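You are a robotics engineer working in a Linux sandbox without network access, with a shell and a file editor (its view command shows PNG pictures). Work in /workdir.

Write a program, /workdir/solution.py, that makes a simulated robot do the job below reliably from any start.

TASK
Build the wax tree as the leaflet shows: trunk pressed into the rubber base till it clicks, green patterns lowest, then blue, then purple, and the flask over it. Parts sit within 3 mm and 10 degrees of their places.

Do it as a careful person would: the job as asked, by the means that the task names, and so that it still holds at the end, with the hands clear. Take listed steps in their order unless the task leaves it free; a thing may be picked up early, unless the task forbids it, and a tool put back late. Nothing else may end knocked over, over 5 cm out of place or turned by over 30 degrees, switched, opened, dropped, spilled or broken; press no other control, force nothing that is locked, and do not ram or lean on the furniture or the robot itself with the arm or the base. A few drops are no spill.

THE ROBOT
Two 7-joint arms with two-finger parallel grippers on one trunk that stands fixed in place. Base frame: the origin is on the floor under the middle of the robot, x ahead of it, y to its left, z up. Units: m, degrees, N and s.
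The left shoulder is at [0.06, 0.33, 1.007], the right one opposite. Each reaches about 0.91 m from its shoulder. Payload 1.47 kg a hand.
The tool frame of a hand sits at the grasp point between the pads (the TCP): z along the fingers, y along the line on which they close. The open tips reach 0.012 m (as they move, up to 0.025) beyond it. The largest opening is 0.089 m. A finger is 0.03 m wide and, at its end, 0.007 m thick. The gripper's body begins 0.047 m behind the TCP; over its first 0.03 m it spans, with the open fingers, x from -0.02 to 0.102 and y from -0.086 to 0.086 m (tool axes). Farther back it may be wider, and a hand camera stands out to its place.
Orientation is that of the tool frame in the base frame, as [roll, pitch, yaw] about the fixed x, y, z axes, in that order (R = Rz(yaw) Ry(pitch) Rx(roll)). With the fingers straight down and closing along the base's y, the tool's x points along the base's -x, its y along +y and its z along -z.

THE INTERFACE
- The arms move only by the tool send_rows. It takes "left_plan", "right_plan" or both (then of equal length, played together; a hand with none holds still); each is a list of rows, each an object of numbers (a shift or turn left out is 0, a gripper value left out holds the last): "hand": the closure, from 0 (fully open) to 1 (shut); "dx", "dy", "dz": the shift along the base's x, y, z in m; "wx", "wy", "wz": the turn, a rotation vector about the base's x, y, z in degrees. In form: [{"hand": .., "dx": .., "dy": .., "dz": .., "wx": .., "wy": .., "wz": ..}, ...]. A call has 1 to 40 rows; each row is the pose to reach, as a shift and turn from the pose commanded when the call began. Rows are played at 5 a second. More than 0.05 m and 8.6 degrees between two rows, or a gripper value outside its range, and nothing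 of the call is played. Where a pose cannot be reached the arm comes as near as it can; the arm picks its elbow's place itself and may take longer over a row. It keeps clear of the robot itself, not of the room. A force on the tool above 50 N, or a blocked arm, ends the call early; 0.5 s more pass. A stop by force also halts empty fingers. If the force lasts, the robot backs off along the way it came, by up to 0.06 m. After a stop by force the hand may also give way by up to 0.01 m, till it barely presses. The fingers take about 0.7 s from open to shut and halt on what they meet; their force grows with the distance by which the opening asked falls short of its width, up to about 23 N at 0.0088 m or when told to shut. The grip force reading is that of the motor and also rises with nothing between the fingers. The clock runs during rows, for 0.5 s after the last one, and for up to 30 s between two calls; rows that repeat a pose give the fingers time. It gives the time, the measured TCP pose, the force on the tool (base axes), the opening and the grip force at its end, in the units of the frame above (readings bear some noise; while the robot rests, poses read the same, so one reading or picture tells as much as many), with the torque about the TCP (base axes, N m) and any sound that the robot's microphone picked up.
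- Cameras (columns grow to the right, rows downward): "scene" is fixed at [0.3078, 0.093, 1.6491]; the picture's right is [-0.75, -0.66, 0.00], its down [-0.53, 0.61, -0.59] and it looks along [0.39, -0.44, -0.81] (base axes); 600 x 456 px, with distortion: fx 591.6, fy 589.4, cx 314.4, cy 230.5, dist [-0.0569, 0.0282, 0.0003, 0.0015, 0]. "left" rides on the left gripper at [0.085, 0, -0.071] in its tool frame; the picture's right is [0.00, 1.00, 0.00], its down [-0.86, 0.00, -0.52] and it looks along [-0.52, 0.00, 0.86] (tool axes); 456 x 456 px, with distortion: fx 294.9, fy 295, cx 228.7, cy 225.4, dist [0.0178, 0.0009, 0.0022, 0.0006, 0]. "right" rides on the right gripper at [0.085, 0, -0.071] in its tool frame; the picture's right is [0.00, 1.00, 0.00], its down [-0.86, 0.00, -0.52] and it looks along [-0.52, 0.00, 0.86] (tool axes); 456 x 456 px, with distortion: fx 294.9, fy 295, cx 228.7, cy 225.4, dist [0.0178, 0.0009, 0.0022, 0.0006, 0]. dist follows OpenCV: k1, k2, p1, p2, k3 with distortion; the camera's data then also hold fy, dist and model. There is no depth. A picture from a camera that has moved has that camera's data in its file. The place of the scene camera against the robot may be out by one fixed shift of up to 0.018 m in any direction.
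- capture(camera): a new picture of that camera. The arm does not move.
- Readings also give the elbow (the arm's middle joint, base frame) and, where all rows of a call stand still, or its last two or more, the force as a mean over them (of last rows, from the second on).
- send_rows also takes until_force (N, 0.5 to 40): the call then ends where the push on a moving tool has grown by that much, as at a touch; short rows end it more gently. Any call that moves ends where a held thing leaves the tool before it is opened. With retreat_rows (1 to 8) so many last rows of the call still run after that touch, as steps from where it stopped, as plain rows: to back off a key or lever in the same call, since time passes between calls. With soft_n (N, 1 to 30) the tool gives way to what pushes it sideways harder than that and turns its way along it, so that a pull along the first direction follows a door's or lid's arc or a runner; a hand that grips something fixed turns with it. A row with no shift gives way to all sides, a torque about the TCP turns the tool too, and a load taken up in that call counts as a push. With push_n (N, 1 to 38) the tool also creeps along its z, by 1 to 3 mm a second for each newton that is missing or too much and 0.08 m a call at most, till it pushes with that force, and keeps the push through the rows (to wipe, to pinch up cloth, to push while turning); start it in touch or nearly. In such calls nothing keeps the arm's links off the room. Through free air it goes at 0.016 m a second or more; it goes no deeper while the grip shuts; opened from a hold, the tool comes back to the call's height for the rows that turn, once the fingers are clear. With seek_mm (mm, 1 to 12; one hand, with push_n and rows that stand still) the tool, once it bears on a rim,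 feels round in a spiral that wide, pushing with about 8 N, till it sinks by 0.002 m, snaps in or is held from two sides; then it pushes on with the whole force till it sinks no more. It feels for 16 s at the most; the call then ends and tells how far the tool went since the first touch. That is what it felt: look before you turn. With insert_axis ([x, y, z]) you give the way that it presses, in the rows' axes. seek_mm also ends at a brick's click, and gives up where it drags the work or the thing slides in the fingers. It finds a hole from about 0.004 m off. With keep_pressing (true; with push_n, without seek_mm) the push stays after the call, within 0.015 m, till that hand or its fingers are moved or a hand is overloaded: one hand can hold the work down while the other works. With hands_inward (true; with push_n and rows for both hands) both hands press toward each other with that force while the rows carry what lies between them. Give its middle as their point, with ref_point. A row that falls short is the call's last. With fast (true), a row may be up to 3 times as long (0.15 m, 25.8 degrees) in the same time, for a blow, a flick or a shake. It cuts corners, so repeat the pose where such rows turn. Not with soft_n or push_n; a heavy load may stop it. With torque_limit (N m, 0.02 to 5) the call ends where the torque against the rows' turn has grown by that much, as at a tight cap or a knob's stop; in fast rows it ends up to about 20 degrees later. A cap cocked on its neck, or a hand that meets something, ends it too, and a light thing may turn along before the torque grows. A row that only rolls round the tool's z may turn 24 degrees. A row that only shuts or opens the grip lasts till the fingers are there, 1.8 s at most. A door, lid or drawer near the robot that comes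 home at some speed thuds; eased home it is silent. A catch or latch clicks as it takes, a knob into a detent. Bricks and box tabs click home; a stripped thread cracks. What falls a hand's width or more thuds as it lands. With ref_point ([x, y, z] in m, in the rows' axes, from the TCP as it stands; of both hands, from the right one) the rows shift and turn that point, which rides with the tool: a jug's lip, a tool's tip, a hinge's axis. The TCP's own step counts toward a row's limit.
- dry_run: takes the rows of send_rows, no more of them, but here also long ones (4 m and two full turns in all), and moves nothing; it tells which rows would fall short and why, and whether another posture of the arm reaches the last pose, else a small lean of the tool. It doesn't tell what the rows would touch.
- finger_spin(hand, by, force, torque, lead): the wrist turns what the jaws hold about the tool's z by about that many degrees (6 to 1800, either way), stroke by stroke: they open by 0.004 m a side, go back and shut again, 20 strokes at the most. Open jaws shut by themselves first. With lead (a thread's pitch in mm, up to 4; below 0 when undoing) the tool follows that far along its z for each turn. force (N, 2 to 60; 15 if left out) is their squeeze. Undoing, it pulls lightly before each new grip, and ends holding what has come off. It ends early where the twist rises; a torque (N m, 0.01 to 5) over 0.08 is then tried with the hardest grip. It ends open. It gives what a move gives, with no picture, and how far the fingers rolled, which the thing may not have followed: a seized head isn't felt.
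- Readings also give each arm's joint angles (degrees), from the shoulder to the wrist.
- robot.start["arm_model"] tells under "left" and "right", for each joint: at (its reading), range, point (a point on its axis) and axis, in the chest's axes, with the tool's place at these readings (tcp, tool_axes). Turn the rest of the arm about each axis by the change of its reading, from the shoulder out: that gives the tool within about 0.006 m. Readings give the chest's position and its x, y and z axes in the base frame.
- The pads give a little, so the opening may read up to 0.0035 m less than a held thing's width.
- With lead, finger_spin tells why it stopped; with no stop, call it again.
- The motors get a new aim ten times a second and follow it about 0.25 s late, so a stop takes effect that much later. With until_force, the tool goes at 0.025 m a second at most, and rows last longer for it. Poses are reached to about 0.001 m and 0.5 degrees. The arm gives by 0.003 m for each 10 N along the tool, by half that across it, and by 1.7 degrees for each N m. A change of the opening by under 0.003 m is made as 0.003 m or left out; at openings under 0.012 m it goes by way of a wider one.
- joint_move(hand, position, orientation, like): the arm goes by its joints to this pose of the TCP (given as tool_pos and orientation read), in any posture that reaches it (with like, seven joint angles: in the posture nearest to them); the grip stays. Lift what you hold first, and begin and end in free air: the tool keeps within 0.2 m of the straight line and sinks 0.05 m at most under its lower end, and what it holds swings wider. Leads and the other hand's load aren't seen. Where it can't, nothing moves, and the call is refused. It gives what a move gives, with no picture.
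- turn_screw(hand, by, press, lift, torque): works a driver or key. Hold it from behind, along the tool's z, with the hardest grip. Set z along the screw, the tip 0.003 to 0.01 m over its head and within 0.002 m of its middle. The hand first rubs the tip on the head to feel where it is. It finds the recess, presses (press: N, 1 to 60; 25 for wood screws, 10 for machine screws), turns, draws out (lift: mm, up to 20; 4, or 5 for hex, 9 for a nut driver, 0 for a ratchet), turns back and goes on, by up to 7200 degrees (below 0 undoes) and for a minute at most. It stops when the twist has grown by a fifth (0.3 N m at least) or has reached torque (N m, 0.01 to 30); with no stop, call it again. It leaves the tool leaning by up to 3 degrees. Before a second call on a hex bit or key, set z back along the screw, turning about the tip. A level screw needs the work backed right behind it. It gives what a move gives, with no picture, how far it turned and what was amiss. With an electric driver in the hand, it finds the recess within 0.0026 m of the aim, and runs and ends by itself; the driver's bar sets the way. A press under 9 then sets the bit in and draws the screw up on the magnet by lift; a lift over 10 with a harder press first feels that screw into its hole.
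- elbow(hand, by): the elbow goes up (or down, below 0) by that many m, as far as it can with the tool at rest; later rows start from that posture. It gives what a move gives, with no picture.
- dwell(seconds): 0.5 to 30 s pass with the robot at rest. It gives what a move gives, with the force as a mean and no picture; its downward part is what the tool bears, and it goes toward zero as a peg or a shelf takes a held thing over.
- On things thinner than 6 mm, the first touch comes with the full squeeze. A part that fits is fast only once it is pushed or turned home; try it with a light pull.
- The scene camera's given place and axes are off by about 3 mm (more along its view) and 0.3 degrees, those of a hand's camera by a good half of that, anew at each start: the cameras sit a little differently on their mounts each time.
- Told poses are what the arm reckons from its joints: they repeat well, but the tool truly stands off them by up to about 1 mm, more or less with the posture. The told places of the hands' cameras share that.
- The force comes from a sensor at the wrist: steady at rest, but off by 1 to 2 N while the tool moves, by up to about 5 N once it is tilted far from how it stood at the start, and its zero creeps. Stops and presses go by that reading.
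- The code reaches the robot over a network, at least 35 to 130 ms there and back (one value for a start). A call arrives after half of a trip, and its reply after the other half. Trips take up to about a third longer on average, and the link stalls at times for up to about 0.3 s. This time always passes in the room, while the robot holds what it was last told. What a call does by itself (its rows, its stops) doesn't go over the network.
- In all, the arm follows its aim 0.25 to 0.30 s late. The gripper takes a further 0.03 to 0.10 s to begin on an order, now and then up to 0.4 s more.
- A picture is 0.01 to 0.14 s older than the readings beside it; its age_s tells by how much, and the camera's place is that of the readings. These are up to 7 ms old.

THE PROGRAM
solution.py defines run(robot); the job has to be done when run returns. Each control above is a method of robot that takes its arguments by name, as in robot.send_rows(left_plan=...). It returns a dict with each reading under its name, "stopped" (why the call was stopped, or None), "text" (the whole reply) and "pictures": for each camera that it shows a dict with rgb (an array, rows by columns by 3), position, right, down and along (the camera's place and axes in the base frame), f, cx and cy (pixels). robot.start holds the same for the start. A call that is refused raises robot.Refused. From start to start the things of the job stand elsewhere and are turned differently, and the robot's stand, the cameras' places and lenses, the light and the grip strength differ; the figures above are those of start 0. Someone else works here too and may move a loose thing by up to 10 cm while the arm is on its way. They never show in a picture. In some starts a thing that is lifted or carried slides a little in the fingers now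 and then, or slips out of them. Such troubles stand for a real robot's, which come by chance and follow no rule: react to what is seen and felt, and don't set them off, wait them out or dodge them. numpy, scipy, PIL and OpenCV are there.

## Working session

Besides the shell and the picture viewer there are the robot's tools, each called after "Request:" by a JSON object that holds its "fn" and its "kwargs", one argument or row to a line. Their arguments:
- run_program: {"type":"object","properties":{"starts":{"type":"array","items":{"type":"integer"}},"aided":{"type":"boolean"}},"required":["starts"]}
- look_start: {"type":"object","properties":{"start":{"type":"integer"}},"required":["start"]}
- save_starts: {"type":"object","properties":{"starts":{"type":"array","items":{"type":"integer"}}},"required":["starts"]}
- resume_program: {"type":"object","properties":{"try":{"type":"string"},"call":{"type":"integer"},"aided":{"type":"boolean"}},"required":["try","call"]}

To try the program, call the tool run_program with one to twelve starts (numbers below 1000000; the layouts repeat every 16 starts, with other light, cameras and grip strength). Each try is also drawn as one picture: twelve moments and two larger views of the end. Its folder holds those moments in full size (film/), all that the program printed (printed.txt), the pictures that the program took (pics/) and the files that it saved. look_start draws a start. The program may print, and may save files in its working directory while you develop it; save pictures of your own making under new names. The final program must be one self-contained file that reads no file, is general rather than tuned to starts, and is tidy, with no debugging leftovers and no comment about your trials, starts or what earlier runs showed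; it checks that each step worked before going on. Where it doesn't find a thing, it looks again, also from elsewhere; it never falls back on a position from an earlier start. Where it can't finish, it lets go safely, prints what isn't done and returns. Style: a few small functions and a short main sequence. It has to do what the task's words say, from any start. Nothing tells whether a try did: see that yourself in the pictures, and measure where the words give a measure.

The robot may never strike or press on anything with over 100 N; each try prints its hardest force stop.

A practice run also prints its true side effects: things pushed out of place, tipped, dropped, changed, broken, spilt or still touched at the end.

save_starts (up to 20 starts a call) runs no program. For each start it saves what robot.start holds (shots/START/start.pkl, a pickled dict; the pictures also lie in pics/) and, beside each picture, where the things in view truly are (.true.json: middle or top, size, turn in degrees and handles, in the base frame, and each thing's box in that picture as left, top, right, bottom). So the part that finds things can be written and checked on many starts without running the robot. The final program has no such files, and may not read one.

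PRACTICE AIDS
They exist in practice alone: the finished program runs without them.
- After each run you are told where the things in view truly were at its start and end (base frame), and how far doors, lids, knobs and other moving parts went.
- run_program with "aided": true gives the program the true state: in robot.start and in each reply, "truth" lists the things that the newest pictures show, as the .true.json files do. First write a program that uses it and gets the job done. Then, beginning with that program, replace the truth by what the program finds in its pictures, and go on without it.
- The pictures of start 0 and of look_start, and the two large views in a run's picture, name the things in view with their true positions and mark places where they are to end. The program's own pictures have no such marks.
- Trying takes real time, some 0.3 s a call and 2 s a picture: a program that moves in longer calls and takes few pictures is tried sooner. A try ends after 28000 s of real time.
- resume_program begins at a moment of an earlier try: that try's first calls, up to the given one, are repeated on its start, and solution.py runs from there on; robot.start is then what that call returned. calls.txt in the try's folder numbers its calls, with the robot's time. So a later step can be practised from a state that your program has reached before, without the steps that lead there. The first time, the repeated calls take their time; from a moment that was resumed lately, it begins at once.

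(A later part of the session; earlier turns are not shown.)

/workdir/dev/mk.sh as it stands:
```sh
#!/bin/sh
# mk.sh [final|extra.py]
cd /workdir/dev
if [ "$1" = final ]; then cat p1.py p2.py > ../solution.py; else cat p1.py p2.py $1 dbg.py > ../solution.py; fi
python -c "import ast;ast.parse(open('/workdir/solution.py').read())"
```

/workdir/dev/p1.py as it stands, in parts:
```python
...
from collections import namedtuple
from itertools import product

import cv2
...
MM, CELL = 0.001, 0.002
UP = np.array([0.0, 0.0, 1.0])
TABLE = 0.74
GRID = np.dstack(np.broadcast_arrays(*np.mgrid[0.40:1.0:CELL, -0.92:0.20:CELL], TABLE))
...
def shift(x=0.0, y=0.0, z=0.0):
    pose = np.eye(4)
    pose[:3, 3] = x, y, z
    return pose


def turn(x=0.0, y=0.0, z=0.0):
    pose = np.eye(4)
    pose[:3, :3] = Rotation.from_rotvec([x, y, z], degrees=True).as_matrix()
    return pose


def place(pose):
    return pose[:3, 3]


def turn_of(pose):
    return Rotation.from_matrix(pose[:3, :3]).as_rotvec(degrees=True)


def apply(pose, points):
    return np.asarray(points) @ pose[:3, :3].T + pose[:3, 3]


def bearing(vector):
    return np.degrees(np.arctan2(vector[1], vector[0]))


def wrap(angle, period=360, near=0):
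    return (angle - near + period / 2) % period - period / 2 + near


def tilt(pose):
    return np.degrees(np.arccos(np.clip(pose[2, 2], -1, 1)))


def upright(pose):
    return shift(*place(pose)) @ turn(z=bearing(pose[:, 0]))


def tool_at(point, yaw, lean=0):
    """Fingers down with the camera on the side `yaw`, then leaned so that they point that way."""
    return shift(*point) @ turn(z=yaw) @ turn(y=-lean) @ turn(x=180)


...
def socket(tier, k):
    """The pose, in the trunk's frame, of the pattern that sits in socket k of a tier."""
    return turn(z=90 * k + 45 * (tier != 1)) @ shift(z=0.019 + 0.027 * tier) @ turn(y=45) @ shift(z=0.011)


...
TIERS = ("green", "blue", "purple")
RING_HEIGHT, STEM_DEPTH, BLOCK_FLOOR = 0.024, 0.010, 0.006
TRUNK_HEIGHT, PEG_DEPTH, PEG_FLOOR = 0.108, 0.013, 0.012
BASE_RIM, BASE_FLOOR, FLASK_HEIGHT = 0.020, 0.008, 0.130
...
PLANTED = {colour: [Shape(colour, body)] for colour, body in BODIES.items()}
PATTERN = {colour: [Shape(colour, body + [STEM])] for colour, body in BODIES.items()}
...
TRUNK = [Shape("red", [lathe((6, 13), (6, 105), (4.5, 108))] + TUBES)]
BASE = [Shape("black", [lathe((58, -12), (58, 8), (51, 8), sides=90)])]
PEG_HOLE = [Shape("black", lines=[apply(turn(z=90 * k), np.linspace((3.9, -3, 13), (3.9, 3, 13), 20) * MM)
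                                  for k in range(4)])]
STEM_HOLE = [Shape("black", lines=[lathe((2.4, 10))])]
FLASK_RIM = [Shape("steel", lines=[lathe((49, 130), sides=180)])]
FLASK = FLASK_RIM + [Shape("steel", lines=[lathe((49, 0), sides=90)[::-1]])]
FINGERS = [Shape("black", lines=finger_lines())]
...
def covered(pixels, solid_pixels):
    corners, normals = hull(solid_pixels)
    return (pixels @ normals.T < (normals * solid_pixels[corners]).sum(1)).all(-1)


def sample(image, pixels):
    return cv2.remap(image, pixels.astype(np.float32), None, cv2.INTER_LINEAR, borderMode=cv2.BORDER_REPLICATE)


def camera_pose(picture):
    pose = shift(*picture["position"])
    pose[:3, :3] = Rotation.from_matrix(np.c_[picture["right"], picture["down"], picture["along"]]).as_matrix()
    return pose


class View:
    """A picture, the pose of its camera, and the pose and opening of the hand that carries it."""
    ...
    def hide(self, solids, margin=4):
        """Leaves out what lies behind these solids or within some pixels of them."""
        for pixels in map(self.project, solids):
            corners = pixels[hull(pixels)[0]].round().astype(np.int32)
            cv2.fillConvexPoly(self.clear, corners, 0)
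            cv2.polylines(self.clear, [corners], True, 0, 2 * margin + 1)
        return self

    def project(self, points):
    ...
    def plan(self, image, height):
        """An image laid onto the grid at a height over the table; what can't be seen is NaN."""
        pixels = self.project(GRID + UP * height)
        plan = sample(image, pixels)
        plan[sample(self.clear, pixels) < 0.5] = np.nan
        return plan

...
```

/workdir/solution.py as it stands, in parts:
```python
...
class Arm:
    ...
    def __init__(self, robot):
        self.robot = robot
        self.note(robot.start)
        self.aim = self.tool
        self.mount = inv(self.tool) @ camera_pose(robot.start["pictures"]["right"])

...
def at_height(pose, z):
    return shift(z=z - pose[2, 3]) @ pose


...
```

```bash
cd /workdir/dev; cat > p2.py <<'E'


# ---------------------------------------------------------------- the arm

SHOULDER = np.array([0.06, -0.33, 1.007])
CLEARANCE, SURVEY_HEIGHT = 0.185, 0.38
SHUT, WIDE = 0.002, 0.0895
# Boxes round a finger, its link and the hand's body: spans along the tool's axes, y counted from the pad.
HAND = np.array([[(-15, 15), (0, 12), (-20, 24)], [(-14, 14), (0, 35), (-50, -10)],
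                 [(-22, 112), (-45, 60), (-300, -42)], [(-42, 0), (-45, 35), (-300, -75)]]) * MM


class Setback(Exception):
    """A step did not work out."""


def rows_for(way, spin, step):
    count = int(np.clip(np.ceil(max(norm(way) / step, norm(spin) / 8)), 1, 38))
    return [dict(zip(("dx", "dy", "dz", "wx", "wy", "wz"), (np.r_[way, spin] * min(i / count, 1)).tolist()))
            for i in range(1, count + 2)]


def stretch(point):
    return norm((point - SHOULDER)[..., :2], axis=-1)


def swivel(direction, point):
    """The angle between a direction and the one in which the arm reaches out to a point."""
    return bearing(direction) - bearing(point - SHOULDER)


def spare_reach(tool):
    """By how much the arm could stretch beyond a pose of the tool."""
    wrist = apply(tool, UP * -0.247) - SHOULDER
    return 0.643 - np.hypot(wrist @ tool[:3, 2], norm(np.cross(wrist, tool[:3, 2])) - 0.076)


def spare_room(tool, opening, obstacles):
    """How far the hand stays from the nearest of some points."""
    points = apply(inv(tool), obstacles)[:, None]
    points[..., 1] = abs(points[..., 1]) - opening / 2
    return np.maximum(HAND[..., 0] - points, points - HAND[..., 1]).max(2).min()


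class Arm:
    """The right arm and its camera; `aim` is the pose last commanded and `tool` the one last measured."""

    def __init__(self, robot):
        self.robot = robot
        self.note(robot.start)
        self.aim = self.taken_at = self.tool
        self.mount = inv(self.tool) @ camera_pose(robot.start["pictures"]["right"])
        self.misses = 0

    def note(self, reply):
        self.tool = shift(*reply["right_tool_pos"])
        self.tool[:3, :3] = Rotation.from_euler("xyz", reply["right_orientation"], degrees=True).as_matrix()
        self.opening, self.force = reply["right_gripper_width"], np.array(reply["right_force"])
        self.heard = reply.get("heard") or ""
        return bool(reply["stopped"])

    def look(self):
        picture = self.robot.capture(camera="right")["pictures"]["right"]
        return View(picture, self.tool @ self.mount, self.tool, self.opening)

    def grip(self, opening):
        if abs(opening - self.opening) > 0.002:
            self.note(self.robot.send_rows(right_plan=[{"hand": max(1 - opening / WIDE, 0)}] * 3))

    def move(self, goal, step=0.04, **stop):
        """Goes straight to a pose, never turning the wrist through its stop; tells whether it was halted."""
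        swing = bearing(goal[:, 0]) - bearing(self.aim[:, 0])
        start, way, opening = self.aim, place(goal) - place(self.aim), self.opening
        if abs(swing) > 150:
            halfway = shift(*(place(start) + way / 2)) @ turn(z=swing / 2) @ shift(*-place(start)) @ start
            return self.move(halfway, step, **stop) or self.move(goal, step, **stop)
        halted = self.note(self.robot.send_rows(right_plan=rows_for(way, turn_of(goal @ inv(start)), step), **stop))
        fell_short = norm(place(self.tool) - place(goal)) > 0.002 + norm(self.force) * 0.0004
        self.aim = self.tool if halted or fell_short else goal
        if self.opening < SHUT < opening:
            raise Setback("a part slipped out of the fingers")
        if halted and stop:
            self.aim = shift(*way * ((place(self.tool) - place(start)) @ way / (way @ way))) @ start
        return halted

    def rise(self, height=CLEARANCE):
        if self.aim[2, 3] < TABLE + height - 0.002:
            self.move(at_height(self.aim, height))

    def fly(self, goal, height=CLEARANCE):
        """Goes to a pose, or to over it if it lies under the height at which nothing stands."""
        self.rise(height)
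        self.move(at_height(goal, max(goal[2, 3] - TABLE, height)))

    def lower(self, goal):
        if self.aim[2, 3] > goal[2, 3] + 0.002 and self.move(goal, until_force=6):
            self.misses += 1
            raise Setback("the hand met something on its way down")

    def peer(self, spot, height=CLEARANCE):
        """Looks straight down on a spot."""
        self.fly(tool_at((spot[0] - 0.03, spot[1], TABLE + height), 0, 25), min(height, CLEARANCE))
        self.grip(WIDE)
        return self.look()

    def survey(self, x, y):
        """Looks down on the table from high up, in a relaxed posture."""
        self.rise(SURVEY_HEIGHT - 0.12)
        self.grip(WIDE)
        goal = tool_at((x, y, TABLE + SURVEY_HEIGHT), 0, 35)
        angles = Rotation.from_matrix(goal[:3, :3]).as_euler("xyz", degrees=True)
        halted = self.note(self.robot.joint_move(hand="right", position=place(goal).tolist(),
                                                 orientation=angles.tolist(), like=[0, 0, 0, 100, 0, 45, 0]))
        self.aim = self.tool if halted else goal
        return self.look()

    def choose(self, choices, hand_for, obstacles):
        """The first choice whose pose and opening of the hand have reach and room; after a miss, a later one."""
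        def merit(choice):
            tool, opening = hand_for(choice)
            spare_twist = (150 - abs(swivel(tool[:, 0], place(tool)))) * MM
            return min(spare_reach(shift(z=0.03) @ tool), spare_twist, spare_room(tool, opening, obstacles), 0.003)

        first = 20 * self.misses % len(choices)
        best = max(choices[first:] + choices[:first], key=merit)
        if merit(best) < -0.008:
            raise Setback("the hand has no room")
        return best


# ---------------------------------------------------------------- finding

# How a thing is looked for: the tone that shows it from afar, at what height on it and between which radii,
# on which side of the table first, and how far from the shoulder at most, which leaves out the leaflet's drawings.
Mark = namedtuple("Mark", "tone height inner outer side reach")
FALLS = ([turn(z=yaw) @ turn(y=90) @ turn(z=roll) for yaw in range(0, 360, 30) for roll in (0, 90)]
         + [turn(z=yaw) @ turn(y=flip) for yaw in range(0, 180, 45) for flip in (0, 180)])


class Part:
    """A thing of the job: its model, the height of its foot over the table as it stands, and its pose if known."""

    def __init__(self, name, model, foot, mark, slack, hidden=()):
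        self.name, self.model, self.foot, self.mark, self.slack, self.hidden = name, model, foot, mark, slack, hidden
        self.pose = self.in_hand = None
        self.views = []

    def sightings(self, arm):
        tone, height, inner, outer, side, reach = self.mark
        for x, y in product((0.62, 0.54), sorted((-0.2, -0.4, -0.6), key=lambda y: abs(y - side))):
            view = arm.survey(x, y).hide(self.hidden)
            spots = view.spots(tone, self.foot + height, inner, outer)
            for spot in np.roll(spots[stretch(spots) < reach][:5], -arm.misses, 0):
                yield view, spot

    def find(self, arm):
        """Finds the part standing upright."""
        for view, spot in self.sightings(arm):
            guesses = [shift(*spot + UP * self.foot) @ turn(z=yaw) for yaw in range(0, 180, 22)]
            pose, score = best_fit([view], self.model, guesses, [8, 8, 0, 0, 0, 30], reaches=(6, 4, 2, 2))
            if score > 0.65:
                self.pose = pose
                return
        raise Setback(f"no standing {self.name} can be found")

    def examine(self, arm):
        """Finds the part however it stands or lies, from close pictures on several sides."""
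        for _, spot in self.sightings(arm):
            top = arm.peer(spot, 0.16).hide(self.hidden)
            patch = (top.plan(top.tone(self.mark.tone), 0.015) > 0.5) & (norm(GRID - spot, axis=2) < self.mark.height)
            if patch.sum() < 10:
                continue
            middle = GRID[patch].mean(0) + UP * 0.015
            views = [top] + [arm.peer(middle[:2] + aside, 0.16).hide(self.hidden)
                             for aside in ((-0.02, 0.13), (-0.13, 0), (-0.02, -0.13))]
            guesses = [shift(*middle) @ fall @ shift(z=-self.mark.height) for fall in FALLS]
            pose, score = best_fit(views, self.model, guesses, [8, 8, 8, 15, 15, 15], pivot=self.mark.height)
            if score > 0.5:
                self.pose, self.views = pose, views
                return
        raise Setback(f"no {self.name} can be found")

    def track(self, view):
        """Follows the part in a new picture."""
        guess = upright(self.pose) if tilt(self.pose) < 5 else self.pose
        self.pose, score = fit(self.views + [view], self.model, guess, self.slack, pivot=self.mark.height)
        if score < 0.42:
            self.pose = None
            raise Setback(f"the {self.name} is no longer where it was")


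def bare_spot(view):
    """The middle of the widest patch of bare table within easy reach."""
    colours = np.log(view.plan(view.rgb, 0) + 5)
    bare = norm(colours - np.nanmedian(colours, (0, 1)), axis=2) < 0.25
    room = cv2.distanceTransform(bare.astype(np.uint8), cv2.DIST_L2, 5) * (stretch(GRID) < 0.66)
    return GRID[room == room.max()][0]


def standing_patterns(view):
    """Points on the patterns that a picture shows in their block."""
    height = BLOCK_FLOOR + RING_HEIGHT
    cells = GRID[sum(view.plan(view.tone(colour), height) for colour in TIERS) > 0.8]
    return [cells + UP * (height + rise) for rise in (-0.006, 0.012)]


def solids_of(model, pose):
    return [apply(pose, solid) for shape in model for solid in shape.solids]


def crown(tree, tiers):
    """The solids of the trunk and of the patterns in its lowest tiers."""
    return sum((solids_of(PATTERN[TIERS[tier]], tree.pose @ socket(tier, k)) for tier in range(tiers) for k in range(4)),
               solids_of(TRUNK, tree.pose))


def surroundings(tree, part, *more):
    return np.vstack([*solids_of(BASE, tree.pose), *part.hidden, *more])


# ---------------------------------------------------------------- handling

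# How a held part goes into its seat: the height from which it is aimed, the height at which it enters,
# the force that counts as a touch, how far it may lie off in the hand, and the height at which it is held.
Joint = namedtuple("Joint", "standoff depth force slack pivot")
PEG = Joint(0.035, PEG_DEPTH, 4, [2, 2, 3, 3, 3, 4], TRUNK_HEIGHT)
SOCKET = Joint(0.030, STEM_DEPTH, 2, [3, 0.7, 0.3, 1.5, 2.5, 1], RING_HEIGHT)
BLOCK = Joint(0.030, STEM_DEPTH, 2, [3, 3, 0.2, 4, 4, 5], RING_HEIGHT)
SKIRT = Joint(0.130, BASE_RIM - BASE_FLOOR, 4, [3, 3, 2, 2, 2, 0], FLASK_HEIGHT)
NUDGES = np.array([(0, 0), (0, 0), (0, 1), (0, -1), (1, 0), (-1, 0), (1.4, 1.4), (-1.4, -1.4), (1.4, -1.4),
                   (-1.4, 1.4)]) * MM
LEANS = (-30, 0, 30)


def take(arm, part, grip_for, opening, back=UP * 0.03, lift=1.0):
    """Grips a part, coming from `back` of the grip, and lifts it by a share of that way."""
    arm.fly(shift(*back) @ grip_for(part.pose))
    arm.grip(opening)
    arm.lower(shift(*back) @ grip_for(part.pose))
    part.track(arm.look())
    goal = grip_for(part.pose)
    arm.move(shift(*back * 0.8) @ goal)
    if arm.move(goal, 0.003, until_force=5):
        arm.move(shift(z=0.0015) @ arm.aim)
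    arrived = norm(place(arm.tool) - place(goal)) < 0.006
    if arrived:
        arm.grip(0)
    if not arrived or arm.opening < SHUT:
        arm.misses += 1
        arm.move(shift(*back) @ goal, 0.01)
        raise Setback(f"the fingers didn't get the {part.name}")
    part.in_hand, arm.taken_at, arm.misses = inv(arm.tool) @ part.pose, arm.aim, 0
    arm.move(shift(*back * lift) @ arm.aim, 0.004)


def let_go(arm, way=UP):
    arm.grip(arm.opening + 0.008)
    arm.taken_at = None
    arm.move(shift(*way * 0.035) @ arm.aim, 0.007)


def set_down(arm, goal):
    arm.fly(goal, goal[2, 3] - TABLE + 0.14)
    if not arm.move(shift(z=0.02) @ goal, until_force=6):
        arm.move(shift(z=-0.003) @ goal, MM, until_force=3)
    let_go(arm)


def held_pose(arm, view, part, joint):
    guesses = [arm.tool @ shift(z=0.02) @ turn(y=slide) @ shift(z=-0.02) @ part.in_hand for slide in (0, -12, 12)]
    results = [fit([view], part.model, guess, joint.slack, (20, 14, 10, 6, 3, 2), joint.pivot) for guess in guesses]
    top_score = max(score for _, score in results)
    if top_score < 0.45:
        raise Setback(f"the {part.name} sits badly in the fingers")
    return next(pose for pose, score in results if score > top_score - 0.08)


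def insert(arm, part, joint, host, seat=np.eye(4)):
    """Brings the held part over its seat, a pose in the host's frame, and pushes it in along its axis.

    Where it lands on the seat's rim, the height of that touch tells how far from the camera it really is.
    """
    def tool_for(height, nudge=(0, 0)):
        return host.pose @ seat @ shift(*nudge, height) @ inv(held)

    held, farther = part.in_hand, 0.0
    arm.fly(tool_for(joint.standoff), 0.14 + norm(place(held)))
    host.track(arm.look())
    arm.lower(tool_for(joint.standoff))
    for nudge in NUDGES:
        view = arm.look()
        pose = held_pose(arm, view, part, joint)
        host.track(view)
        sight = place(pose) - place(view.camera)
        held = inv(arm.tool) @ shift(*sight * farther) @ pose
        arm.move(tool_for(joint.standoff - 0.005, nudge))
        if not arm.move(tool_for(joint.depth + 0.005, nudge), 0.005, until_force=joint.force + 1):
            arm.move(tool_for(-0.004, nudge), 0.0005, until_force=joint.force)
        height = (inv(host.pose @ seat) @ arm.tool @ held)[2, 3]
        if height < joint.depth * 0.55:
            return
        farther += np.clip(joint.depth - 0.0005 - height, -0.003, 0.003) / (sight @ pose[:3, 2])
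        arm.move(tool_for(joint.standoff, nudge), 0.008)
    raise Setback(f"the {part.name} won't go in")


def lay_out(arm, part, spot, obstacles):
    """Lays the held part flat on the table, turned so that it is easy to take again."""
    def lying(lean):
        return tool_at(spot, 0, lean) @ part.in_hand

    lean = min(LEANS, key=lambda lean: norm(lying(lean)[2, :3] * [1, 0, 2]))
    tools = [tool_at(spot + UP * 0.024, wrap(head - bearing(lying(lean)[:, 2])), lean)
             for head in (90, -90, 45, -45, 0, 130, -130)]
    set_down(arm, arm.choose(tools, lambda tool: (tool, arm.opening + 0.008), obstacles))


def stand_up(arm, tree, part, joint, host, seats, dip=0.0):
    """Stands a fallen part in the handiest of the host's seats or, if it lies awkwardly, lays it out for the next go.

    It is taken from the side, `dip` deeper than with the very tips, and the hand leans over till it is upright.
    """
    def grip_for(pose, yaw, lean):
        return tool_at(apply(pose, UP * joint.pivot) - UP * dip, yaw, lean) @ shift(lean / 5.5 * MM, 0, -0.0213)

    def placing(seat):
        return seat @ shift(z=0.003) @ inv(part.in_hand)

    body = solids_of(part.model, part.pose)
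    overview = arm.survey(0.62, -0.2).hide([*part.hidden, *body])
    obstacles = surroundings(tree, part, *standing_patterns(overview))
    nearby = surroundings(tree, part, *body, *standing_patterns(part.views.pop(0).hide(body)))
    head = bearing(part.pose[:, 2 if tilt(part.pose) < 102 else 1])
    grips = list(product(wrap(head + np.arange(0, 360, 30)), LEANS, (0.031, 0.058)))
    yaw, lean, opening = arm.choose(grips, lambda grip: (grip_for(part.pose, *grip[:2]), grip[2]), nearby)
    take(arm, part, lambda pose: grip_for(pose, yaw, lean), opening, grip_for(part.pose, yaw, lean)[:3, 2] * -0.055)
    seats = [seat for seat in seats if abs(placing(seat)[2, 1]) < 0.2 and placing(seat)[2, 2] < -0.38
             and placing(seat)[2, 0] > 0 and abs(swivel(placing(seat)[:, 0], place(seat))) < 50]
    if not seats:
        return lay_out(arm, part, bare_spot(overview), obstacles)
    seats.sort(key=lambda seat: abs(swivel(placing(seat)[:, 0], place(seat))))
    host.pose = arm.choose(seats, lambda seat: (placing(seat), arm.opening + 0.008), obstacles)
    insert(arm, part, joint, host)
    let_go(arm)


# ---------------------------------------------------------------- the job

# Each step does one piece of work and tells whether its goal is reached; `wary` is set once something went wrong.

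def calibrate(arm, tree, wary):
    """Corrects the camera's mount by where the open fingers show in its picture."""
    view = arm.survey(0.74, -0.45 if wary else -0.3)
    view.clear[:] = 1
    fingers, score = fit([view], FINGERS, arm.tool, [2, 2, 2, 0, 0, 0], (16, 10, 6, 3, 2))
    if score < 0.7:
        raise Setback("the fingers can't be made out")
    arm.mount = inv(fingers) @ arm.tool @ arm.mount
    return True


def top_grip(pose, period=90, yaw=0):
    return tool_at(apply(pose, UP * (TRUNK_HEIGHT + 0.012)), wrap(bearing(pose[:, 0]), period, yaw))


def peg_seats(arm, tree):
    """The four ways in which the trunk fits the base's square hole; none if the hole is covered."""
    close = tool_at(place(tree.pose) + UP * 0.088, 0)
    arm.fly(close)
    arm.lower(close)
    view = arm.look()
    tree.track(view)
    guesses = [tree.pose @ turn(z=yaw) for yaw in (0, 30, 60)]
    pose, score = best_fit([view], PEG_HOLE, guesses, [0.5, 0.5, 0, 0, 0, 90], reaches=(3, 3, 2, 2, 2))
    return [pose @ turn(z=90 * k) for k in range(4) if score > 0.25]


def press_home(arm):
    for _ in range(25):
        if "snap" in arm.heard or arm.force[2] > 40:
            break
        arm.move(shift(z=-0.0015) @ arm.aim)
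    clicked = "snap" in arm.heard
    arm.move(at_height(arm.aim, arm.tool[2, 3] - TABLE))
    let_go(arm)
    if not clicked:
        raise Setback("the trunk didn't click")


def set_trunk(arm, tree, wary):
    trunk = Part("trunk", TRUNK, HOLDER_FLOOR, Mark("red", 0.058, 4, 28, -0.6, 0.79), [5, 5, 2, 2, 2, 8])
    tree.find(arm)
    (trunk.examine if wary else trunk.find)(arm)
    entered = tilt(trunk.pose) < 20 and norm(place(trunk.pose) - place(tree.pose)) < 0.012
    seats = [] if entered else peg_seats(arm, tree)
    base = Part("base", BASE + PEG_HOLE, PEG_FLOOR, tree.mark, [5, 5, 3, 0, 0, 1])
    if tilt(trunk.pose) > 20:
        return stand_up(arm, tree, trunk, PEG, base, seats, 0.007)
    if not entered and not seats:
        raise Setback("the base's hole can't be made out")
    take(arm, trunk, top_grip, 0.035, lift=not entered)
    if not entered:
        base.pose = max(seats, key=lambda seat: seat[:3, 0] @ trunk.pose[:3, 0])
        insert(arm, trunk, PEG, base)
    pose = at_height(upright(arm.tool @ trunk.in_hand), PEG_FLOOR)
    press_home(arm)
    tree.pose, tree.model = pose, TRUNK + BASE
    return True


def empty_sockets(arm, tree, tier):
    if tree.pose is None:
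        tree.find(arm)
    view = arm.peer(place(tree.pose))
    tree.track(view)
    rings = np.array([apply(tree.pose @ socket(tier, k), [(x * MM, 0, 0.029) for x in range(-6, 7)]) for k in range(4)])
    return list(np.flatnonzero(sample(view.tone(TIERS[tier]), view.project(rings)).mean(1) < 0.4))


def turn_tree(arm, tree, angle, k=0, period=90):
    """Turns the tree by its trunk, gripped across the top tier's socket k, and keeps it within easy reach."""
    take(arm, tree, lambda pose: top_grip(pose @ turn(z=45 + 90 * k), period, -angle / 2), 0.025, lift=0.13)
    spot = SHOULDER + (place(arm.aim) - SHOULDER) * min(1, 0.655 / stretch(place(arm.aim)))
    arm.move(tool_at((*spot[:2], arm.aim[2, 3]), bearing(arm.aim[:, 0]) + angle))
    arm.move(shift(z=-0.008) @ arm.aim, MM, until_force=3)
    tree.pose = upright(arm.tool @ tree.in_hand)
    let_go(arm)


def present_socket(arm, tree, tier, empty):
    """Chooses an empty socket, and turns the tree if the hand can't get at it.

    Top-tier patterns crowd the trunk's grip, so the last turn comes after the first of them and serves the rest.
    """
    yaws = {k: wrap(swivel(-(tree.pose @ socket(tier, k))[:, 2], place(tree.pose))) for k in empty}
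    first = min(empty, key=lambda k: ((k - 1) % 4 in empty, abs(wrap(yaws[k] + 70))))
    if tier < 2:
        handy = [k for k in empty if -85 < yaws[k] < 30]
        if handy:
            return handy[0]
        turn_tree(arm, tree, wrap(-68 - yaws[first]))
    elif len(empty) == 4:
        return max((k for k in empty if abs(yaws[k]) < 91), key=lambda k: abs(yaws[k]))
    elif len(empty) == 3 and abs(yaws[first] + 90) > 6:
        turn_tree(arm, tree, wrap(-90 - yaws[first]), first - 1, 180)
    return first


def take_pattern(arm, tree, pattern):
    """Takes a standing pattern by its faces, which turns it square to the fingers."""
    def grip_for(pose, side, lean):
        yaw = wrap(bearing(pose[:, 0]), 180, side)
        return tool_at(apply(pose, UP * RING_HEIGHT), yaw, lean) @ shift(-0.003, 0, -0.021)

    pattern.pose, pattern.views = at_height(upright(pattern.pose), BLOCK_FLOOR), []
    pattern.model, pattern.slack = PLANTED[pattern.mark.tone], [5, 5, 0, 1, 1, 10]
    side = wrap(bearing(pattern.pose[:, 0]), 180, 70)
    grips = list(product((side, wrap(side + 180)), (-10, 0, -20)))
    side, lean = arm.choose(grips, lambda grip: (grip_for(pattern.pose, *grip), 0.06), surroundings(tree, pattern))
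    take(arm, pattern, lambda pose: grip_for(pose, side, lean), 0.025)
    middle = apply(pattern.in_hand, UP * RING_HEIGHT) * [1, 0, 1]
    pattern.in_hand = shift(*middle) @ turn(y=180 - lean) @ shift(z=-RING_HEIGHT)
    pattern.model = PATTERN[pattern.mark.tone]


def replant(arm, tree, pattern, emptied):
    """Stands a fallen pattern in one of the block's holes that were emptied and still show as empty."""
    hole = Part("hole", STEM_HOLE, BLOCK_FLOOR, pattern.mark, [3, 3, 0, 0, 0, 0])
    seats = []
    if emptied:
        view = arm.peer(place(emptied[-1]), 0.16).hide(solids_of(pattern.model, pattern.pose), 0)
        for pose, score in (fit([view], STEM_HOLE, upright(pose), hole.slack, (4, 3, 2)) for pose in emptied):
            seats += [pose @ turn(z=yaw) for yaw in range(0, 360, 10) if score > 0.85]
    stand_up(arm, tree, pattern, BLOCK, hole, seats)


def add_pattern(tier, emptied, arm, tree, wary):
    empty, colour = empty_sockets(arm, tree, tier), TIERS[tier]
    if not empty:
        return True
    seat = socket(tier, present_socket(arm, tree, tier, empty))
    pattern = Part(f"{colour} pattern", (PATTERN if wary else PLANTED)[colour], BLOCK_FLOOR,
                   Mark(colour, RING_HEIGHT, 2, 17, -0.2, 0.79), [2, 2, 2, 5, 5, 5], crown(tree, tier + 1))
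    (pattern.examine if wary else pattern.find)(arm)
    if tilt(pattern.pose) > 25:
        return replant(arm, tree, pattern, emptied)
    take_pattern(arm, tree, pattern)
    emptied.append(pattern.pose)
    insert(arm, pattern, SOCKET, tree, seat)
    let_go(arm, -arm.aim[:3, 2])


def rim_grip(pose):
    yaw = bearing(place(pose) - SHOULDER) - 10
    return tool_at(place(pose) + apply(turn(z=yaw), (0, 0.049, FLASK_HEIGHT - 0.017)), yaw, 40) @ shift(z=-0.014)


def set_flask(arm, tree, wary):
    if tree.pose is None:
        tree.find(arm)
    tree.pose, tree.slack = at_height(tree.pose, PEG_FLOOR), [3, 3, 0, 0, 0, 0]
    flask = Part("flask", FLASK_RIM, 0, Mark("steel", FLASK_HEIGHT, 45, 54, -0.6, 0.95), [5, 5, 2, 0, 0, 0],
                 solids_of(BASE, tree.pose))
    flask.find(arm)
    take(arm, flask, rim_grip, 0.04, UP * 0.06, 0.4)
    flask.model = FLASK
    # The inner finger comes down between two patterns of the top tier.
    yaw = wrap(bearing(tree.pose[:, 0]), 90, -35) + bearing(flask.pose[:, 0]) - bearing(arm.tool[:, 0])
    seat = shift(z=BASE_FLOOR - PEG_FLOOR) @ turn(z=yaw - bearing(tree.pose[:, 0]))
    insert(arm, flask, SKIRT, tree, seat)
    let_go(arm)
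    pose, score = fit([arm.peer(place(tree.pose), 0.22)], FLASK_RIM, tree.pose @ seat, [5, 5, 5, 0, 0, 0])
    if score < 0.7 or norm(place(pose) - place(tree.pose @ seat)) > 0.005:
        raise Setback("the flask doesn't sit in the base")
    return True


def persist(step, arm, tree):
    """Repeats a step till its goal is reached; after a setback, what the hand holds goes back where it came from."""
    setbacks = 0
    for _ in range(30):
        try:
            if step(arm, tree, setbacks > 0):
                return True
        except (Setback, arm.robot.Refused) as setback:
            print(f"Setback: {setback}")
            if arm.taken_at is not None and arm.opening > SHUT:
                with suppress(Setback):
                    set_down(arm, arm.taken_at)
            arm.taken_at = None
            arm.rise()
            setbacks += 1
            if setbacks == 10:
                break
    return False


def run(robot):
    aside = np.subtract((0.36, 0.36, 1.1), robot.start["left_tool_pos"])
    robot.send_rows(left_plan=rows_for(aside, np.zeros(3), 0.04))
    arm, emptied = Arm(robot), []
    tree = Part("base", BASE, PEG_FLOOR, Mark("black", 0.008, 53, 63, -0.4, 0.85), [4, 4, 2, 0.4, 0.4, 6])
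    steps = [("calibrating the camera", calibrate), ("pressing in the trunk", set_trunk),
             *[(f"setting the {colour} patterns", partial(add_pattern, tier, emptied))
               for tier, colour in enumerate(TIERS)],
             ("putting the flask over the tree", set_flask)]
    for done, (_, step) in enumerate(steps):
        if not persist(step, arm, tree):
            print("Not done:", ", ".join(name for name, _ in steps[done:]))
            return
    print("The wax tree is built.")
E
python - <<'E'
s=open('p1.py').read()
s=s.replace('''from itertools import product
''','''from contextlib import suppress
from functools import partial
from itertools import product
''')
s=s.replace('''def tool_at(''','''def at_height(pose, height):
    return shift(z=TABLE + height - pose[2, 3]) @ pose


def tool_at(''')
s=s.replace("TRUNK_HEIGHT, PEG_DEPTH, PEG_FLOOR = 0.108, 0.013, 0.012","TRUNK_HEIGHT, PEG_DEPTH, PEG_FLOOR, HOLDER_FLOOR = 0.108, 0.013, 0.012, 0.007")
open('p1.py','w').write(s)
s=open('p2.py').read()
s=s.replace('''        self.aim = self.taken_at = self.tool
''','''        self.aim = self.tool
''').replace('''        self.misses = 0

''','''        self.taken_at, self.misses = None, 0

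''')
open('p2.py','w').write(s)
E
cat > dbg.py <<'E'


# ================= debug tail (development builds only)
import pickle, time, traceback, sys
np.set_printoptions(precision=2, suppress=True, linewidth=200)
_LOG = []; _V = []; _N = [0]
def six(T): return np.r_[place(T) * 1000, turn_of(T)]
def log(*a): _LOG.append(f'c{_N[0]} ' + ' '.join(' '.join(str(x).split()) for x in a))
class _R:
    def __init__(s, r): s.r = r; s.start = r.start; s.Refused = r.Refused; s.last = None
    def __getattr__(s, n):
        def f(**k):
            _N[0] += 1; r = s.last = getattr(s.r, n)(**k); st = r.get('stopped') or ''
            if (st and 'as was asked' not in st) or r.get('heard'): log('  !', n, st[:120], r.get('heard'))
            return r
        return f
_look = Arm.look
def look(s):
    v = _look(s); r = s.robot.last; v.id = len(_V)
    _V.append(dict(picture=r['pictures']['right'], tool=s.tool, aim=s.aim, mount=s.mount, opening=s.opening, truth=r.get('truth'), fits=[], call=_N[0]))
    _V[-1]['picture'] = dict(_V[-1]['picture'], rgb=cv2.imencode('.png', _V[-1]['picture']['rgb'])[1])
    return v
Arm.look = look
_move = Arm.move
def move(s, goal, *a, **k):
    fr = sys._getframe(1); h = None
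    try: h = _move(s, goal, *a, **k)
    finally:
        log('  mv', fr.f_code.co_name, (place(goal) * 1000).round(1), 'yaw', round(bearing(goal[:, 0])), 'lean', round(np.degrees(np.arcsin(goal[2, 0]))), k.get('until_force', ''), 'HALT' if h else '', 'off', ((place(s.tool) - place(goal)) * 1000).round(1), 'f', s.force, 'w', s.opening, np.round(s.robot.last['right_joint angles']).astype(int))
    if fr.f_code.co_name == 'insert' and k and (h or a[0] < .002):
        L = fr.f_locals; log('PUSH', L['part'].name.split()[0], L['host'].name, 'nudge', L['nudge'] * 1000, 'felt', six(inv(L['host'].pose @ L['seat']) @ s.tool @ L['held'])[:3].round(1), 'farther %.3f' % L['farther'], 'hand', six(inv(L['part'].in_hand) @ L['held']).round(1))
    return h
Arm.move = move
_fit = fit
def fit(views, model, guess, slack, *a, **k):
    pose, q = _fit(views, model, guess, slack, *a, **k)
    if not _Q: _note(views, model, guess, pose, q)
    return pose, q
_Q = []
def _note(views, model, guess, pose, q):
    for view in views: _V[view.id]['fits'].append(([tuple(m) for m in model], guess, pose, q))
    log('fit', sys._getframe(2).f_code.co_name, 'v' + ','.join(str(v.id) for v in views), '+'.join(m.tone for m in model), 'q %.2f' % q, 'at', (place(pose) * 1000).round(1), 'yaw %.1f head %.0f tilt %.1f ax %.2f' % (bearing(pose[:, 0]), bearing(pose[:, 2]), tilt(pose), abs(pose[2, 1])), 'd', six(inv(guess) @ pose).round(1))
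_best = best_fit
def best_fit(views, model, guesses, slack, **k):
    _Q.append(1); guesses = list(guesses); pose, q = _best(views, model, guesses, slack, **k); _Q.pop()
    _note(views, model, guesses[0], pose, q)
    return pose, q
_choose = Arm.choose
def choose(s, choices, hand_for, obstacles):
    b = _choose(s, choices, hand_for, obstacles); t, o = hand_for(b)
    log('CHOOSE', sys._getframe(1).f_code.co_name, 'yaw %.0f lean %.0f open %.0f reach %.0f room %.1f misses %d' % (bearing(t[:, 0]), np.degrees(np.arcsin(t[2, 0])), o * 1000, spare_reach(shift(z=.03) @ t) * 1000, spare_room(t, o, obstacles) * 1000, s.misses))
    return b
Arm.choose = choose
_print = print
def print(*a):
    log('PRINT', *a)
    if not str(a[0]).startswith('Setback'): _print(f'c{_N[0]}', *a)
_run = run
def run(robot):
    t0 = time.time()
    try: _run(_R(robot))
    except Exception as e: log('EXC', traceback.format_exc()); print('EXC', repr(e))
    print('pics', len(_V), 'setbacks', sum('Setback' in l for l in _LOG), 'real s', round(time.time() - t0))
    open('log.txt', 'w').write('\n'.join(_LOG) + '\n')
    for i in range(0, len(_V), 10): pickle.dump(_V[i:i + 10], open(f'views{i // 10:02d}.pkl', 'wb'))
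E
grep -h "fit v2 black" ../runs/011_*/log.txt | awk '{print $6}' | paste -sd' '; df -h /workdir | tail -1; du -sh ../runs
```

```text
1.00 1.00 1.00 1.00 1.00 1.00 1.00 1.00 1.00 1.00 1.00 1.00 1.00 1.00 1.00 1.00 1.00 1.00 1.00 1.00 1.00 1.00 1.00 1.00
/dev/vda        252G  2.4G   79G   3% /
917M	../runs
```

```bash
cd /workdir/dev; python - <<'E'
s=open('p2.py').read()
s=s.replace("if score > 0.25]","if score > 0.7]")
s=s.replace('''            patch = (top.plan(top.tone(self.mark.tone), 0.015) > 0.5) & (norm(GRID - spot, axis=2) < self.mark.height)
            if patch.sum() < 10:
                continue
            middle = GRID[patch].mean(0) + UP * 0.015
            views = [top] + [arm.peer(middle[:2] + aside, 0.16).hide(self.hidden)
                             for aside in ((-0.02, 0.13), (-0.13, 0), (-0.02, -0.13))]
            guesses = [shift(*middle) @ fall @ shift(z=-self.mark.height) for fall in FALLS]
''','''            cells = np.vstack([spot, GRID[top.plan(top.tone(self.mark.tone), 0.02) > 0.5]])
            for _ in range(4):
                spot = cells[norm(cells - spot, axis=1) < self.mark.height].mean(0)
            views = [top] + [arm.peer(spot[:2] + aside, 0.16).hide(self.hidden)
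                             for aside in ((-0.02, 0.13), (-0.13, 0), (-0.02, -0.13))]
            guesses = [shift(*spot + UP * 0.02) @ fall @ shift(z=-self.mark.height) for fall in FALLS]
''')
open('p2.py','w').write(s)
E
cat > rig.py <<'E'


# ================= test rig: lets parts fall on the way (development builds only)
RIG = dict(p=1.0, trunk=0, flask=0, stop=2, seed=1)
_S = dict(armed=True, placed=0, rng=None, dropped=set())
_insert = insert
class _Stop(Exception): pass
def _rig_insert(arm, part, joint, host, seat=np.eye(4)):
    if _S['rng'] is None: _S['rng'] = np.random.default_rng([RIG['seed'], int(abs(arm.robot.start['pictures']['right']['f'] * 1e4)), int(abs(arm.robot.start['right_tool_pos'][1] * 1e5))])
    rng = _S['rng']; kind = part.name.split()[-1]
    go = _S['armed'] and rng.random() < RIG['p'] if joint is SOCKET else kind in RIG and kind not in _S['dropped'] and RIG[kind]
    if go:
        _S['dropped'].add(kind); _S['armed'] = joint is not SOCKET
        h = 0.14 + norm(place(part.in_hand)); arm.rise(h)
        goal = at_height(host.pose @ seat @ shift(z=joint.standoff) @ inv(part.in_hand), h)
        spin = turn_of(goal @ inv(arm.aim)) * (abs(bearing(goal[:, 0]) - bearing(arm.aim[:, 0])) < 150)
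        rows = rows_for(place(goal) - place(arm.aim), spin, 0.04); rows += rows[-1:] * 3
        i = int(rng.integers(0, len(rows) - 4)); rows = rows[:i + 4]; rows[i] = dict(rows[i], hand=1 - (arm.opening + .012) / WIDE)
        arm.note(arm.robot.send_rows(right_plan=rows)); arm.aim = arm.tool; arm.grip(0)
        log('DROP', part.name, (place(arm.tool) * 1000).round())
        raise Setback('rig drop')
    _insert(arm, part, joint, host, seat)
    if joint is SOCKET: _S['armed'] = True; _S['placed'] += 1
insert = _rig_insert
_add = add_pattern
def add_pattern(*a):
    if _S['placed'] >= RIG['stop']: raise _Stop()
    return _add(*a)
E
./mk.sh rig.py
```

```text
(no output)
```

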